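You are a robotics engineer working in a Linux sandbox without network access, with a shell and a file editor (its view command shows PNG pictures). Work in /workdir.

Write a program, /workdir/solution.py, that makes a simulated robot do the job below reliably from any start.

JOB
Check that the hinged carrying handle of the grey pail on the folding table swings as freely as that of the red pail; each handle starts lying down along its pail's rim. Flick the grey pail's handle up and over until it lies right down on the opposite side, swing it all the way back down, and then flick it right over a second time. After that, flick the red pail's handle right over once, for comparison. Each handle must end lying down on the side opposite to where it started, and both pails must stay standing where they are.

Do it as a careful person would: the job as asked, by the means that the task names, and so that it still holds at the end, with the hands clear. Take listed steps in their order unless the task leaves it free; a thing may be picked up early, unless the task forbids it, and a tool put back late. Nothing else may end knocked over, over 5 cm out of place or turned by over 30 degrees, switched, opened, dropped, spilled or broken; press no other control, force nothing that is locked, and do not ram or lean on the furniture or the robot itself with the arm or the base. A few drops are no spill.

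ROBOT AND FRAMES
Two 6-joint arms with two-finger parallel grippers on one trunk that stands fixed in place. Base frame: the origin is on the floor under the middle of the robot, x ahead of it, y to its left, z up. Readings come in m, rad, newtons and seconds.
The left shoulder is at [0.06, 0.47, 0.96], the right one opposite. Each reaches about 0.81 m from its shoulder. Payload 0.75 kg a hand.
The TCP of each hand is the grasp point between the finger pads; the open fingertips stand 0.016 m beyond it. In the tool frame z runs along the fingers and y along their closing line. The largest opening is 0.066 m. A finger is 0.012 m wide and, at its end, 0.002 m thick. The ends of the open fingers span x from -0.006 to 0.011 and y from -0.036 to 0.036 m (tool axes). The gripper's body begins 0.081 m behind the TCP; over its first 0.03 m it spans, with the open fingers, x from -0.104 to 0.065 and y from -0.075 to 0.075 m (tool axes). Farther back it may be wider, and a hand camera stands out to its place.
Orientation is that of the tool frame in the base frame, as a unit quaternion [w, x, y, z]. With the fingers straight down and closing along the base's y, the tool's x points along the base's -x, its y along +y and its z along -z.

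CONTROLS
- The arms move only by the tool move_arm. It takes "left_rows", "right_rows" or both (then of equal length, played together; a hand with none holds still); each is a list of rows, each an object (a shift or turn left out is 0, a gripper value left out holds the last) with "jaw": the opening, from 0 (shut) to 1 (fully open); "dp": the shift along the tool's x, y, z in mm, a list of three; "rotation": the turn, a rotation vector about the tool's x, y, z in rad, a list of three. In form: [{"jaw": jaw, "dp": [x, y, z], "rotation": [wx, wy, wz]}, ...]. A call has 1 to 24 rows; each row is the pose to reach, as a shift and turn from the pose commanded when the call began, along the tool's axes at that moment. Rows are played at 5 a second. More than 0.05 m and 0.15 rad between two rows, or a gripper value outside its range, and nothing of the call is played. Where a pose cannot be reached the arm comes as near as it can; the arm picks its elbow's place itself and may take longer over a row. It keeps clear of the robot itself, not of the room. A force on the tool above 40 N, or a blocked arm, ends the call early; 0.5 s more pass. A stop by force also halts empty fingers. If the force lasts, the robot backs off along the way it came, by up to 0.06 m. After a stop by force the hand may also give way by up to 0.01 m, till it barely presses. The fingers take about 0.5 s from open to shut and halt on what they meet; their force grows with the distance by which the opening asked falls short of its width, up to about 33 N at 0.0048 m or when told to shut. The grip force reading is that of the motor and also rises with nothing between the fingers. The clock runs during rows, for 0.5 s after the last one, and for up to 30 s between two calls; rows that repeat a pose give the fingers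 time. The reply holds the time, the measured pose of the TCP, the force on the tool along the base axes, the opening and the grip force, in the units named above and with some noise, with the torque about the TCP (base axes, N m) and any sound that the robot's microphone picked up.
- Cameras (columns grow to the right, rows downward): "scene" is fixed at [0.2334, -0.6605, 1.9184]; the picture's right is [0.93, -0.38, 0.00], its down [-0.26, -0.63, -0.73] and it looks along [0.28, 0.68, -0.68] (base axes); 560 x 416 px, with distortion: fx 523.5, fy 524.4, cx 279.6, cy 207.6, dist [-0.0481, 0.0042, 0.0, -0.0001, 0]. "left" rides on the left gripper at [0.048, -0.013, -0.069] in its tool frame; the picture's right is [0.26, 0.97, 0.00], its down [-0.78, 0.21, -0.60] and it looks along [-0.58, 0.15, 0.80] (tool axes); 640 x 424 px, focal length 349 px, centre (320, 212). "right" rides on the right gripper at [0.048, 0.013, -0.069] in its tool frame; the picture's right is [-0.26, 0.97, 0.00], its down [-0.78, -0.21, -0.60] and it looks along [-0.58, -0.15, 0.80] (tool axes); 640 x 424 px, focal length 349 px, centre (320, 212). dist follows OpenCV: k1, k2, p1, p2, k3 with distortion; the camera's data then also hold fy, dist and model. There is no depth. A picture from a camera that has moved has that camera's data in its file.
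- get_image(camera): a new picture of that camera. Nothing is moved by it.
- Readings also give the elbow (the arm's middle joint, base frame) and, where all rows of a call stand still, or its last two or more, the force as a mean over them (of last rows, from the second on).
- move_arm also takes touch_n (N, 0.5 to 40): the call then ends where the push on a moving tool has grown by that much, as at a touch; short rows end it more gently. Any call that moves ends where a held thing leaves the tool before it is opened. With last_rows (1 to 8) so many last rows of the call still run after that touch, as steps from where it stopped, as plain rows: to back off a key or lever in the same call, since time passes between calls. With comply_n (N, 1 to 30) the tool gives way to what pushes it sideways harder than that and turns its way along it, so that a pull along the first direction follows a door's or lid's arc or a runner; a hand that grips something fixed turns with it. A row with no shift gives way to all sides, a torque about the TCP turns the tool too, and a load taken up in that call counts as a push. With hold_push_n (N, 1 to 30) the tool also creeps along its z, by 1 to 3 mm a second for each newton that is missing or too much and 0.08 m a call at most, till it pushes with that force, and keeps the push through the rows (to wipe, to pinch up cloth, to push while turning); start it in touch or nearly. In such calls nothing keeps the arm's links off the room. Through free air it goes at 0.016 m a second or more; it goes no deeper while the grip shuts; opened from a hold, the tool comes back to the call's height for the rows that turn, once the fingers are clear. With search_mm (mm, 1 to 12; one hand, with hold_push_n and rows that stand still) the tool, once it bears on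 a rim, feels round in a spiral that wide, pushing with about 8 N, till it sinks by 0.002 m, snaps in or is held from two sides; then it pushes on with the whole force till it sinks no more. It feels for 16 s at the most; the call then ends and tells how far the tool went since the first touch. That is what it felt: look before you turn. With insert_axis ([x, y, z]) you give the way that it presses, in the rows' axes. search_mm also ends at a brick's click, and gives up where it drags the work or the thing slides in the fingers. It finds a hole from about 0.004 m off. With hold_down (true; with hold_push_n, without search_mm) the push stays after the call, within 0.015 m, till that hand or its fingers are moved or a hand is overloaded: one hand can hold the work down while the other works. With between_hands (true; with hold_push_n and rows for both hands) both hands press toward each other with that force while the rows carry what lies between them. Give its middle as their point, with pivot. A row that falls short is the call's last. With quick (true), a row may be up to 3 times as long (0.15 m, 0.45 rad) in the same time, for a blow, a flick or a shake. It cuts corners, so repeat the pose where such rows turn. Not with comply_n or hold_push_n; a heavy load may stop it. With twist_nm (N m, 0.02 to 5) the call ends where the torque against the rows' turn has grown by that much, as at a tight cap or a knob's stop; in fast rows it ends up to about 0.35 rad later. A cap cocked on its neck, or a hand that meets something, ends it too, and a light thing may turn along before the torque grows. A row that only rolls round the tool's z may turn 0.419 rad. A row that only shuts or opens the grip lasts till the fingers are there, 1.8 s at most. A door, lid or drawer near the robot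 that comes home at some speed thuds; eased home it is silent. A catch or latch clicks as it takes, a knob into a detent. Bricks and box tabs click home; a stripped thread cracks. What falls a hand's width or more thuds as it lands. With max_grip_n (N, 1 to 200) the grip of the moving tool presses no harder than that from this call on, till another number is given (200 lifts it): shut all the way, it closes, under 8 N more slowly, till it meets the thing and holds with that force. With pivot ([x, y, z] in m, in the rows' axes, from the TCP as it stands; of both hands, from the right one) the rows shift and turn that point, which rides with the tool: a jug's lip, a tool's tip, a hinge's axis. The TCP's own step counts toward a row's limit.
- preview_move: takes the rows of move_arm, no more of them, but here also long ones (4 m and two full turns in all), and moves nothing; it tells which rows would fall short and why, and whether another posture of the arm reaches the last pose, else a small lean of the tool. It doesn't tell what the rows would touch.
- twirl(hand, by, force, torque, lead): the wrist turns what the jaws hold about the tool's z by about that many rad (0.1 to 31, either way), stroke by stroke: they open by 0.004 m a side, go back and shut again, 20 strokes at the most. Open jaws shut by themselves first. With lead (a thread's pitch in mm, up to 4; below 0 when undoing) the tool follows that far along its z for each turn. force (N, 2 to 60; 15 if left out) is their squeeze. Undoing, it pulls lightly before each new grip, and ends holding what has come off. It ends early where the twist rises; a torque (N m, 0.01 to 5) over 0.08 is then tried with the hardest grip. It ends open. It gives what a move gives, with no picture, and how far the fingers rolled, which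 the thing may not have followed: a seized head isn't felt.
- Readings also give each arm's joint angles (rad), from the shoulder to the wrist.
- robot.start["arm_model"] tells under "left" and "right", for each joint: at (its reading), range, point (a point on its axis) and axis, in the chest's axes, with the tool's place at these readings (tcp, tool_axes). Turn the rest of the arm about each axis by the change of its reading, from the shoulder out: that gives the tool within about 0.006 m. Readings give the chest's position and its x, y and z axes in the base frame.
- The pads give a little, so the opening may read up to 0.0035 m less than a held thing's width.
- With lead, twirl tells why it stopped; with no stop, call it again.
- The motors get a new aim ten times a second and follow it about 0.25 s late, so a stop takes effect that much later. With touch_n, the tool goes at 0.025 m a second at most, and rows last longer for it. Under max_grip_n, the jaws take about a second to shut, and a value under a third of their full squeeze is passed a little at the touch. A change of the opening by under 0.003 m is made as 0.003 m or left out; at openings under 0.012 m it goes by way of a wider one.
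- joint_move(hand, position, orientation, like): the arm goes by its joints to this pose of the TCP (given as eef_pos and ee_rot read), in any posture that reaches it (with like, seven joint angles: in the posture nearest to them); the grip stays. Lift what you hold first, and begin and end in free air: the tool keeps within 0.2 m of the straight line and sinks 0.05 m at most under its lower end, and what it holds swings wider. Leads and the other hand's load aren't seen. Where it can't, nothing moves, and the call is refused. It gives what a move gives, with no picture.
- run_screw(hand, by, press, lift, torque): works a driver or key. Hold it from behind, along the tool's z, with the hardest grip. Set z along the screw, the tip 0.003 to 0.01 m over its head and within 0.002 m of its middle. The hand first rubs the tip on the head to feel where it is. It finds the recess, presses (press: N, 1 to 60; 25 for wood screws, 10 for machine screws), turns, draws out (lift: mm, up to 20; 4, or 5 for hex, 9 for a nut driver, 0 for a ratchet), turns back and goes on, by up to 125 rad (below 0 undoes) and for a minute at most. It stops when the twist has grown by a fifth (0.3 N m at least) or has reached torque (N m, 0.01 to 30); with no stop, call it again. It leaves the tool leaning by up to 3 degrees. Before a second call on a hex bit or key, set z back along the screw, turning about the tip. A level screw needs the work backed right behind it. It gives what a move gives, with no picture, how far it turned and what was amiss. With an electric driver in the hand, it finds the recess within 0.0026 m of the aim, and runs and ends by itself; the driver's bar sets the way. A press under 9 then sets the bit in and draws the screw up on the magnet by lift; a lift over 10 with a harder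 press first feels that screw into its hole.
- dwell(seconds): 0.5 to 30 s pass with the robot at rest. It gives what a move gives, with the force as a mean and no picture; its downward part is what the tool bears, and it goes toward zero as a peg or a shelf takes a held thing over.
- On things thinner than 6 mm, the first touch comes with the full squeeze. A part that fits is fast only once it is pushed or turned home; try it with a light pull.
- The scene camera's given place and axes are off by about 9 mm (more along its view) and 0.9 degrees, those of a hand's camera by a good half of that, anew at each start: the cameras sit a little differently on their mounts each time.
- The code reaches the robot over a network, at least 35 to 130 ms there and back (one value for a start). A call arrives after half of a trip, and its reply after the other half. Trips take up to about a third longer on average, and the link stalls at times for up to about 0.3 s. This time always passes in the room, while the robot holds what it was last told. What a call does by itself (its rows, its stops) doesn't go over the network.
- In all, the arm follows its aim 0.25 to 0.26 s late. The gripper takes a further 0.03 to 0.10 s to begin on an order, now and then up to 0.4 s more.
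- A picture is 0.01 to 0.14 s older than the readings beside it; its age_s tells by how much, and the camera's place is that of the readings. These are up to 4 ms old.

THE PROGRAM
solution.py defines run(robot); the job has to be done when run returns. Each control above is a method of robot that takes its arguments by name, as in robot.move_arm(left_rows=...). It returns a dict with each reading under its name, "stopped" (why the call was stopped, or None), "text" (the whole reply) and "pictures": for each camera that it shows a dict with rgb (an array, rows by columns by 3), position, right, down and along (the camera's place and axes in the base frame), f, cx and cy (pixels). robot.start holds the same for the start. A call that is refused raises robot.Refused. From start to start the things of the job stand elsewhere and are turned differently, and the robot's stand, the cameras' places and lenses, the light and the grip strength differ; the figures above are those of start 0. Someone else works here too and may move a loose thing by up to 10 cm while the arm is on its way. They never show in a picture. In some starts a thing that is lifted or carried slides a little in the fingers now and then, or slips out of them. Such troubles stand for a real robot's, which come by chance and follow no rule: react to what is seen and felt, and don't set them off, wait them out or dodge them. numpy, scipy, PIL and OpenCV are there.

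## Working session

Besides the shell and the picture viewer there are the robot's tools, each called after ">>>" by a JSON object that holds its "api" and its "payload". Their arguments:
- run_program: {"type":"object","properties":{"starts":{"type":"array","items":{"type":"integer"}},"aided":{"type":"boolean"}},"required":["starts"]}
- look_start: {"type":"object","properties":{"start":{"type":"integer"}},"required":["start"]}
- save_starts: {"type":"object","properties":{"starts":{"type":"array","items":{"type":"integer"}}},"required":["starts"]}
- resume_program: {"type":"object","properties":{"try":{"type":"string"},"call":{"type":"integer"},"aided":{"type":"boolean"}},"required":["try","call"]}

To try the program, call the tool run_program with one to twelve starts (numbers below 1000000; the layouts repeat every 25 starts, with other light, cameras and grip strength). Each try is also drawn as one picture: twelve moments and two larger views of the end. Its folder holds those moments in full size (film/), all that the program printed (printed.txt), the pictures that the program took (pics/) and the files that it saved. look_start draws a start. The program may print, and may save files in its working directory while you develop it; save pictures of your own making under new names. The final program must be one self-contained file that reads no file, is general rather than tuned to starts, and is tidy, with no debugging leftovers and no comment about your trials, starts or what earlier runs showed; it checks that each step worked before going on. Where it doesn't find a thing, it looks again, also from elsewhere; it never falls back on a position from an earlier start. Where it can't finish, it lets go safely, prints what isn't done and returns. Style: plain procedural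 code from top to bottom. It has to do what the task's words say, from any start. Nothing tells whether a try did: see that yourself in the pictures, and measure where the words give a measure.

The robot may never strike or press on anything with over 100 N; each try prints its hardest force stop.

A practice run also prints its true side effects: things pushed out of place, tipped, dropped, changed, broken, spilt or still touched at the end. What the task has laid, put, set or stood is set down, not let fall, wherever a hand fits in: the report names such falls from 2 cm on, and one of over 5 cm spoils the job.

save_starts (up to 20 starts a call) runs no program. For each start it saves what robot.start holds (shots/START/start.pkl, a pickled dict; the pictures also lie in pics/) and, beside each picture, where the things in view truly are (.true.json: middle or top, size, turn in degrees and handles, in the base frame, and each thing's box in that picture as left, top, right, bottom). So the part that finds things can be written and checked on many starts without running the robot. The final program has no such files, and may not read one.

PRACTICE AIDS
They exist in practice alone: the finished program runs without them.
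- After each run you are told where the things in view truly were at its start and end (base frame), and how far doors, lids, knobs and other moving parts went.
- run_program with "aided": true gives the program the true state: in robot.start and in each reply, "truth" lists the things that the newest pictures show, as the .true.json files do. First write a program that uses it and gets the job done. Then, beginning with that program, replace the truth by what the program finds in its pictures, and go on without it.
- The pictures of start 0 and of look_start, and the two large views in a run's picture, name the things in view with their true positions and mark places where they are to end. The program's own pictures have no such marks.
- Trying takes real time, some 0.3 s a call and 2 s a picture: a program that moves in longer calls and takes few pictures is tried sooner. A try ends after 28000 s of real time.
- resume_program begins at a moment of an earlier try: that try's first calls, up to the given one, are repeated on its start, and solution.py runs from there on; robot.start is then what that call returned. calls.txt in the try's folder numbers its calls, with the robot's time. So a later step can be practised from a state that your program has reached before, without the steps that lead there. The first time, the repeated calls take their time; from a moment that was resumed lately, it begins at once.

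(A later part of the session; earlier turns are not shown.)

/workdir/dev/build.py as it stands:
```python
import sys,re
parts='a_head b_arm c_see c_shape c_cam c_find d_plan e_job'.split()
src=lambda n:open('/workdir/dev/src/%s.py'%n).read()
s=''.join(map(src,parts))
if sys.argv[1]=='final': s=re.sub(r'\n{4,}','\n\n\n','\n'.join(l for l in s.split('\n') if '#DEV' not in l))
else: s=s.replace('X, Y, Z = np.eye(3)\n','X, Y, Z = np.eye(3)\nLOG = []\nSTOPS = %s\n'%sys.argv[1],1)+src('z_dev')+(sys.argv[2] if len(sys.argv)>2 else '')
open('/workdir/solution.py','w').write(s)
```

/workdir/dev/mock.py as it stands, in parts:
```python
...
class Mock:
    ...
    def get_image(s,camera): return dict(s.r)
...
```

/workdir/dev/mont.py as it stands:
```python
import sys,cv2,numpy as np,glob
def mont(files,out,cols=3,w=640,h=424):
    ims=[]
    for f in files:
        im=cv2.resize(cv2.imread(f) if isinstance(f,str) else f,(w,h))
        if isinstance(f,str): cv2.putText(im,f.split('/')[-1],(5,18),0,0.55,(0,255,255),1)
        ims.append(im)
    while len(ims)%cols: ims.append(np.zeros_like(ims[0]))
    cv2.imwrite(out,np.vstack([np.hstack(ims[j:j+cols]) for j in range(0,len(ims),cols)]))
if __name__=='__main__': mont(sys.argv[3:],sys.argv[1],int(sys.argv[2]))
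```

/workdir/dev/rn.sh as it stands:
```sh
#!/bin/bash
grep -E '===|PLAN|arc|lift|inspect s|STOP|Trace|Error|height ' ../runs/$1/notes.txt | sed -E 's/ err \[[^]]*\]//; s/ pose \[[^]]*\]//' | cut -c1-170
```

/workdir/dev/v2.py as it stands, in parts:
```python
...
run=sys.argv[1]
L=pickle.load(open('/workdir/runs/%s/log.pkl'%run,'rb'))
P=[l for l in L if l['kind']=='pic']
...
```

>>> {"api": "run_program", "payload": {"starts": [15,16,17,18,19,20,21,22,23,24]}}

```text
start 15: the program ran to its end; ended at 237 s after 93 calls; force stops 0; side effects: none; picture: runs/030_start15/film.png
truly, at the start (base frame, m): well pail handle middle [0.623, 0.216, 1.094], turned to 93.0 degrees (shut 93.0, open -93.0); flush pail handle middle [0.599, -0.149, 1.094], turned to 93.0 degrees (shut 93.0, open -93.0); well pail middle [0.508, 0.23, 1.0], turned 83.0 degrees
truly, at the end (base frame, m): well pail handle middle [0.395, 0.247, 1.094], turned to -93.0 degrees (shut 93.0, open -93.0); flush pail handle middle [0.397, -0.036, 1.094], turned to -93.0 degrees (shut 93.0, open -93.0); well pail middle [0.51, 0.231, 1.0], turned 82.0 degrees
truly, parts that move: well pail handle turns from 93 (shut) to -93 (open) degrees: 93 at the start, -93 to 93 on the way, -93 at the end; flush pail handle turns from 93 (shut) to -93 (open) degrees: 93 at the start, -93 to 93 on the way, -93 at the end
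Done: flick the grey pail's handle over
Done: swing the grey pail's handle back
Done: flick the grey pail's handle over a second time
Done: flick the red pail's handle over

start 16: the program ran to its end; ended at 246 s after 97 calls; force stops 0; side effects: none; picture: runs/030_start16/film.png
truly, at the start (base frame, m): well pail handle middle [0.663, 0.169, 1.094], turned to 93.0 degrees (shut 93.0, open -93.0); flush pail handle middle [0.7, -0.181, 1.094], turned to 93.0 degrees (shut 93.0, open -93.0); well pail middle [0.548, 0.159, 1.0], turned 95.0 degrees; flush pail middle [0.585, -0.168, 1.0], turned 84.0 degrees
truly, at the end (base frame, m): well pail handle middle [0.434, 0.159, 1.094], turned to -93.0 degrees (shut 93.0, open -93.0); flush pail handle middle [0.471, -0.157, 1.094], turned to -93.0 degrees (shut 93.0, open -93.0); well pail middle [0.549, 0.164, 1.0], turned 93.0 degrees; flush pail middle [0.586, -0.169, 1.0], turned 84.0 degrees
truly, parts that move: well pail handle turns from 93 (shut) to -93 (open) degrees: 93 at the start, -93 to 93 on the way, -93 at the end; flush pail handle turns from 93 (shut) to -93 (open) degrees: 93 at the start, -93 to 93 on the way, -93 at the end
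Done: flick the grey pail's handle over
Done: swing the grey pail's handle back
Done: flick the grey pail's handle over a second time
Done: flick the red pail's handle over

start 17: the program ran to its end; ended at 243 s after 102 calls; force stops 0; side effects: none; picture: runs/030_start17/film.png
truly, at the start (base frame, m): well pail handle middle [0.664, 0.194, 1.094], turned to 93.0 degrees (shut 93.0, open -93.0); flush pail handle middle [0.595, -0.261, 1.094], turned to 93.0 degrees (shut 93.0, open -93.0); flush pail middle [0.495, -0.203, 1.0], turned 60.0 degrees; well pail middle [0.556, 0.153, 1.0], turned 111.0 degrees
truly, at the end (base frame, m): well pail handle middle [0.446, 0.12, 1.094], turned to -93.0 degrees (shut 93.0, open -93.0); flush pail handle middle [0.395, -0.144, 1.094], turned to -93.0 degrees (shut 93.0, open -93.0); flush pail middle [0.494, -0.204, 1.0], turned 59.0 degrees; well pail middle [0.555, 0.159, 1.0], turned 110.0 degrees
truly, parts that move: well pail handle turns from 93 (shut) to -93 (open) degrees: 93 at the start, -93 to 93 on the way, -93 at the end; flush pail handle turns from 93 (shut) to -93 (open) degrees: 93 at the start, -93 to 93 on the way, -93 at the end; soap bar drawer slides from 0 (shut) to 270 (open) mm: 0 at the start, 0 to 0 on the way, 0 at the end
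Done: flick the grey pail's handle over
Done: swing the grey pail's handle back
Done: flick the grey pail's handle over a second time
Done: flick the red pail's handle over

start 18: the program ran to its end; ended at 236 s after 93 calls; force stops 0; side effects: none; picture: runs/030_start18/film.png
truly, at the start (base frame, m): well pail handle middle [0.681, 0.208, 1.094], turned to 93.0 degrees (shut 93.0, open -93.0); flush pail handle middle [0.638, -0.133, 1.094], turned to 93.0 degrees (shut 93.0, open -93.0); well pail middle [0.566, 0.197, 1.0], turned 96.0 degrees; flush pail middle [0.523, -0.124, 1.0], turned 86.0 degrees
truly, at the end (base frame, m): well pail handle middle [0.452, 0.193, 1.094], turned to -93.0 degrees (shut 93.0, open -93.0); flush pail handle middle [0.408, -0.116, 1.094], turned to -93.0 degrees (shut 93.0, open -93.0); well pail middle [0.567, 0.202, 1.0], turned 94.0 degrees; flush pail middle [0.523, -0.125, 1.0], turned 85.0 degrees
truly, parts that move: well pail handle turns from 93 (shut) to -93 (open) degrees: 93 at the start, -93 to 93 on the way, -93 at the end; flush pail handle turns from 93 (shut) to -93 (open) degrees: 93 at the start, -93 to 93 on the way, -93 at the end; moth block drawer slides from 0 (shut) to 270 (open) mm: 0 at the start, 0 to 0 on the way, 0 at the end
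Done: flick the grey pail's handle over
Done: swing the grey pail's handle back
Done: flick the grey pail's handle over a second time
Done: flick the red pail's handle over

start 19: the program ran to its end; ended at 244 s after 93 calls; force stops 0; side effects: none; picture: runs/030_start19/film.png
truly, at the start (base frame, m): well pail handle middle [0.682, 0.221, 1.094], turned to 93.0 degrees (shut 93.0, open -93.0); flush pail handle middle [0.605, -0.011, 1.094], turned to 93.0 degrees (shut 93.0, open -93.0); well pail middle [0.57, 0.192, 1.0], turned 104.0 degrees
truly, at the end (base frame, m): well pail handle middle [0.458, 0.173, 1.094], turned to -93.0 degrees (shut 93.0, open -93.0); flush pail handle middle [0.573, -0.239, 1.094], turned to -93.0 degrees (shut 93.0, open -93.0); well pail middle [0.571, 0.199, 1.0], turned 103.0 degrees
truly, parts that move: well pail handle turns from 93 (shut) to -93 (open) degrees: 93 at the start, -93 to 93 on the way, -93 at the end; flush pail handle turns from 93 (shut) to -93 (open) degrees: 93 at the start, -93 to 93 on the way, -93 at the end; soap bar drawer slides from 0 (shut) to 270 (open) mm: 0 at the start, 0 to 0 on the way, 0 at the end
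Done: flick the grey pail's handle over
Done: swing the grey pail's handle back
Done: flick the grey pail's handle over a second time
Done: flick the red pail's handle over

start 20: the program ran to its end; ended at 249 s after 92 calls; force stops 0; side effects: none; picture: runs/030_start20/film.png
truly, at the start (base frame, m): well pail handle middle [0.581, 0.066, 1.094], turned to 93.0 degrees (shut 93.0, open -93.0); flush pail handle middle [0.589, -0.1, 1.094], turned to 93.0 degrees (shut 93.0, open -93.0); flush pail middle [0.511, -0.185, 1.0], turned 138.0 degrees; well pail middle [0.551, 0.178, 1.0], turned 15.0 degrees
truly, at the end (base frame, m): well pail handle middle [0.515, 0.287, 1.094], turned to -93.0 degrees (shut 93.0, open -93.0); flush pail handle middle [0.434, -0.271, 1.094], turned to -93.0 degrees (shut 93.0, open -93.0); flush pail middle [0.511, -0.185, 1.0], turned 138.0 degrees; well pail middle [0.545, 0.175, 1.0], turned 16.0 degrees
truly, parts that move: well pail handle turns from 93 (shut) to -93 (open) degrees: 93 at the start, -93 to 93 on the way, -93 at the end; flush pail handle turns from 93 (shut) to -93 (open) degrees: 93 at the start, -93 to 93 on the way, -93 at the end; moth block drawer slides from 0 (shut) to 270 (open) mm: 0 at the start, 0 to 0 on the way, 0 at the end; soap bar drawer slides from 0 (shut) to 270 (open) mm: 0 at the start, 0 to 0 on the way, 0 at the end
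Done: flick the grey pail's handle over
Done: swing the grey pail's handle back
Done: flick the grey pail's handle over a second time
Done: flick the red pail's handle over

start 21: the program ran to its end; ended at 346 s after 109 calls; force stops 0; side effects: none; picture: runs/030_start21/film.png
truly, at the start (base frame, m): well pail handle middle [0.524, 0.005, 1.094], turned to 93.0 degrees (shut 93.0, open -93.0); flush pail handle middle [0.543, -0.308, 1.094], turned to 93.0 degrees (shut 93.0, open -93.0); flush pail middle [0.461, -0.227, 1.0], turned 46.0 degrees; soap bar drawer middle [0.435, -0.312, 0.776], slid to 0.0 (shut 0.0, open 0.27); well pail middle [0.498, 0.118, 1.0], turned 13.0 degrees
truly, at the end (base frame, m): well pail handle middle [0.466, 0.229, 1.094], turned to -93.0 degrees (shut 93.0, open -93.0); flush pail handle middle [0.379, -0.146, 1.094], turned to -93.0 degrees (shut 93.0, open -93.0); flush pail middle [0.461, -0.228, 1.0], turned 45.0 degrees; well pail middle [0.492, 0.116, 1.0], turned 13.0 degrees; soap bar drawer middle [0.435, -0.312, 0.776], slid to 0.0 (shut 0.0, open 0.27)
truly, parts that move: well pail handle turns from 93 (shut) to -93 (open) degrees: 93 at the start, -93 to 93 on the way, -93 at the end; flush pail handle turns from 93 (shut) to -93 (open) degrees: 93 at the start, -93 to 93 on the way, -93 at the end; soap bar drawer slides from 0 (shut) to 270 (open) mm: 0 at the start, 0 to 0 on the way, 0 at the end; moth block drawer slides from 0 (shut) to 270 (open) mm: 0 at the start, 0 to 0 on the way, 0 at the end
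Done: flick the grey pail's handle over
Done: swing the grey pail's handle back
Done: flick the grey pail's handle over a second time
Done: flick the red pail's handle over

start 22: the program ran to its end; ended at 288 s after 104 calls; force stops 0; side effects: none; picture: runs/030_start22/film.png
truly, at the start (base frame, m): well pail handle middle [0.616, 0.142, 1.094], turned to 93.0 degrees (shut 93.0, open -93.0); flush pail handle middle [0.617, -0.153, 1.094], turned to 93.0 degrees (shut 93.0, open -93.0); well pail middle [0.538, 0.228, 1.0], turned 42.0 degrees; flush pail middle [0.503, -0.133, 1.0], turned 80.0 degrees
truly, at the end (base frame, m): well pail handle middle [0.456, 0.304, 1.094], turned to -93.0 degrees (shut 93.0, open -93.0); flush pail handle middle [0.389, -0.115, 1.094], turned to -93.0 degrees (shut 93.0, open -93.0); well pail middle [0.536, 0.221, 1.0], turned 44.0 degrees; flush pail middle [0.503, -0.135, 1.0], turned 80.0 degrees
truly, parts that move: well pail handle turns from 93 (shut) to -93 (open) degrees: 93 at the start, -93 to 93 on the way, -93 at the end; flush pail handle turns from 93 (shut) to -93 (open) degrees: 93 at the start, -93 to 93 on the way, -93 at the end; soap bar drawer slides from 0 (shut) to 270 (open) mm: 0 at the start, 0 to 0 on the way, 0 at the end
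Done: flick the grey pail's handle over
Done: swing the grey pail's handle back
Done: flick the grey pail's handle over a second time
Done: flick the red pail's handle over

start 23: the program ran to its end; ended at 660 s after 247 calls; force stops 0; side effects: none; picture: runs/030_start23/film.png
truly, at the start (base frame, m): well pail handle middle [0.632, 0.062, 1.094], turned to 93.0 degrees (shut 93.0, open -93.0); flush pail handle middle [0.628, -0.09, 1.094], turned to 93.0 degrees (shut 93.0, open -93.0); flush pail middle [0.596, -0.201, 1.0], turned 164.0 degrees; well pail middle [0.563, 0.155, 1.0], turned 37.0 degrees
truly, at the end (base frame, m): well pail handle middle [0.485, 0.239, 1.094], turned to -93.0 degrees (shut 93.0, open -93.0); flush pail handle middle [0.562, -0.31, 1.094], turned to -93.0 degrees (shut 93.0, open -93.0); flush pail middle [0.596, -0.199, 1.0], turned 163.0 degrees; well pail middle [0.547, 0.141, 1.0], turned 32.0 degrees
truly, parts that move: well pail handle turns from 93 (shut) to -93 (open) degrees: 93 at the start, -93 to 93 on the way, -93 at the end; flush pail handle turns from 93 (shut) to -93 (open) degrees: 93 at the start, -93 to 93 on the way, -93 at the end; soap bar drawer slides from 0 (shut) to 270 (open) mm: 0 at the start, 0 to 0 on the way, 0 at the end; moth block drawer slides from 0 (shut) to 270 (open) mm: 0 at the start, 0 to 0 on the way, 0 at the end
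Done: flick the grey pail's handle over
Done: swing the grey pail's handle back
Done: flick the grey pail's handle over a second time
Done: flick the red pail's handle over

start 24: the program ran to its end; ended at 255 s after 94 calls; force stops 0; side effects: none; picture: runs/030_start24/film.png
truly, at the start (base frame, m): well pail handle middle [0.554, 0.053, 1.094], turned to 93.0 degrees (shut 93.0, open -93.0); flush pail handle middle [0.619, -0.224, 1.094], turned to 93.0 degrees (shut 93.0, open -93.0); flush pail middle [0.506, -0.249, 1.0], turned 103.0 degrees
truly, at the end (base frame, m): well pail handle middle [0.325, 0.071, 1.094], turned to -93.0 degrees (shut 93.0, open -93.0); flush pail handle middle [0.394, -0.276, 1.094], turned to -93.0 degrees (shut 93.0, open -93.0); flush pail middle [0.507, -0.251, 1.0], turned 102.0 degrees
truly, parts that move: well pail handle turns from 93 (shut) to -93 (open) degrees: 93 at the start, -93 to 93 on the way, -93 at the end; flush pail handle turns from 93 (shut) to -93 (open) degrees: 93 at the start, -93 to 93 on the way, -93 at the end; soap bar drawer slides from 0 (shut) to 270 (open) mm: 0 at the start, 0 to 0 on the way, 0 at the end
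Done: flick the grey pail's handle over
Done: swing the grey pail's handle back
Done: flick the grey pail's handle over a second time
Done: flick the red pail's handle over
```

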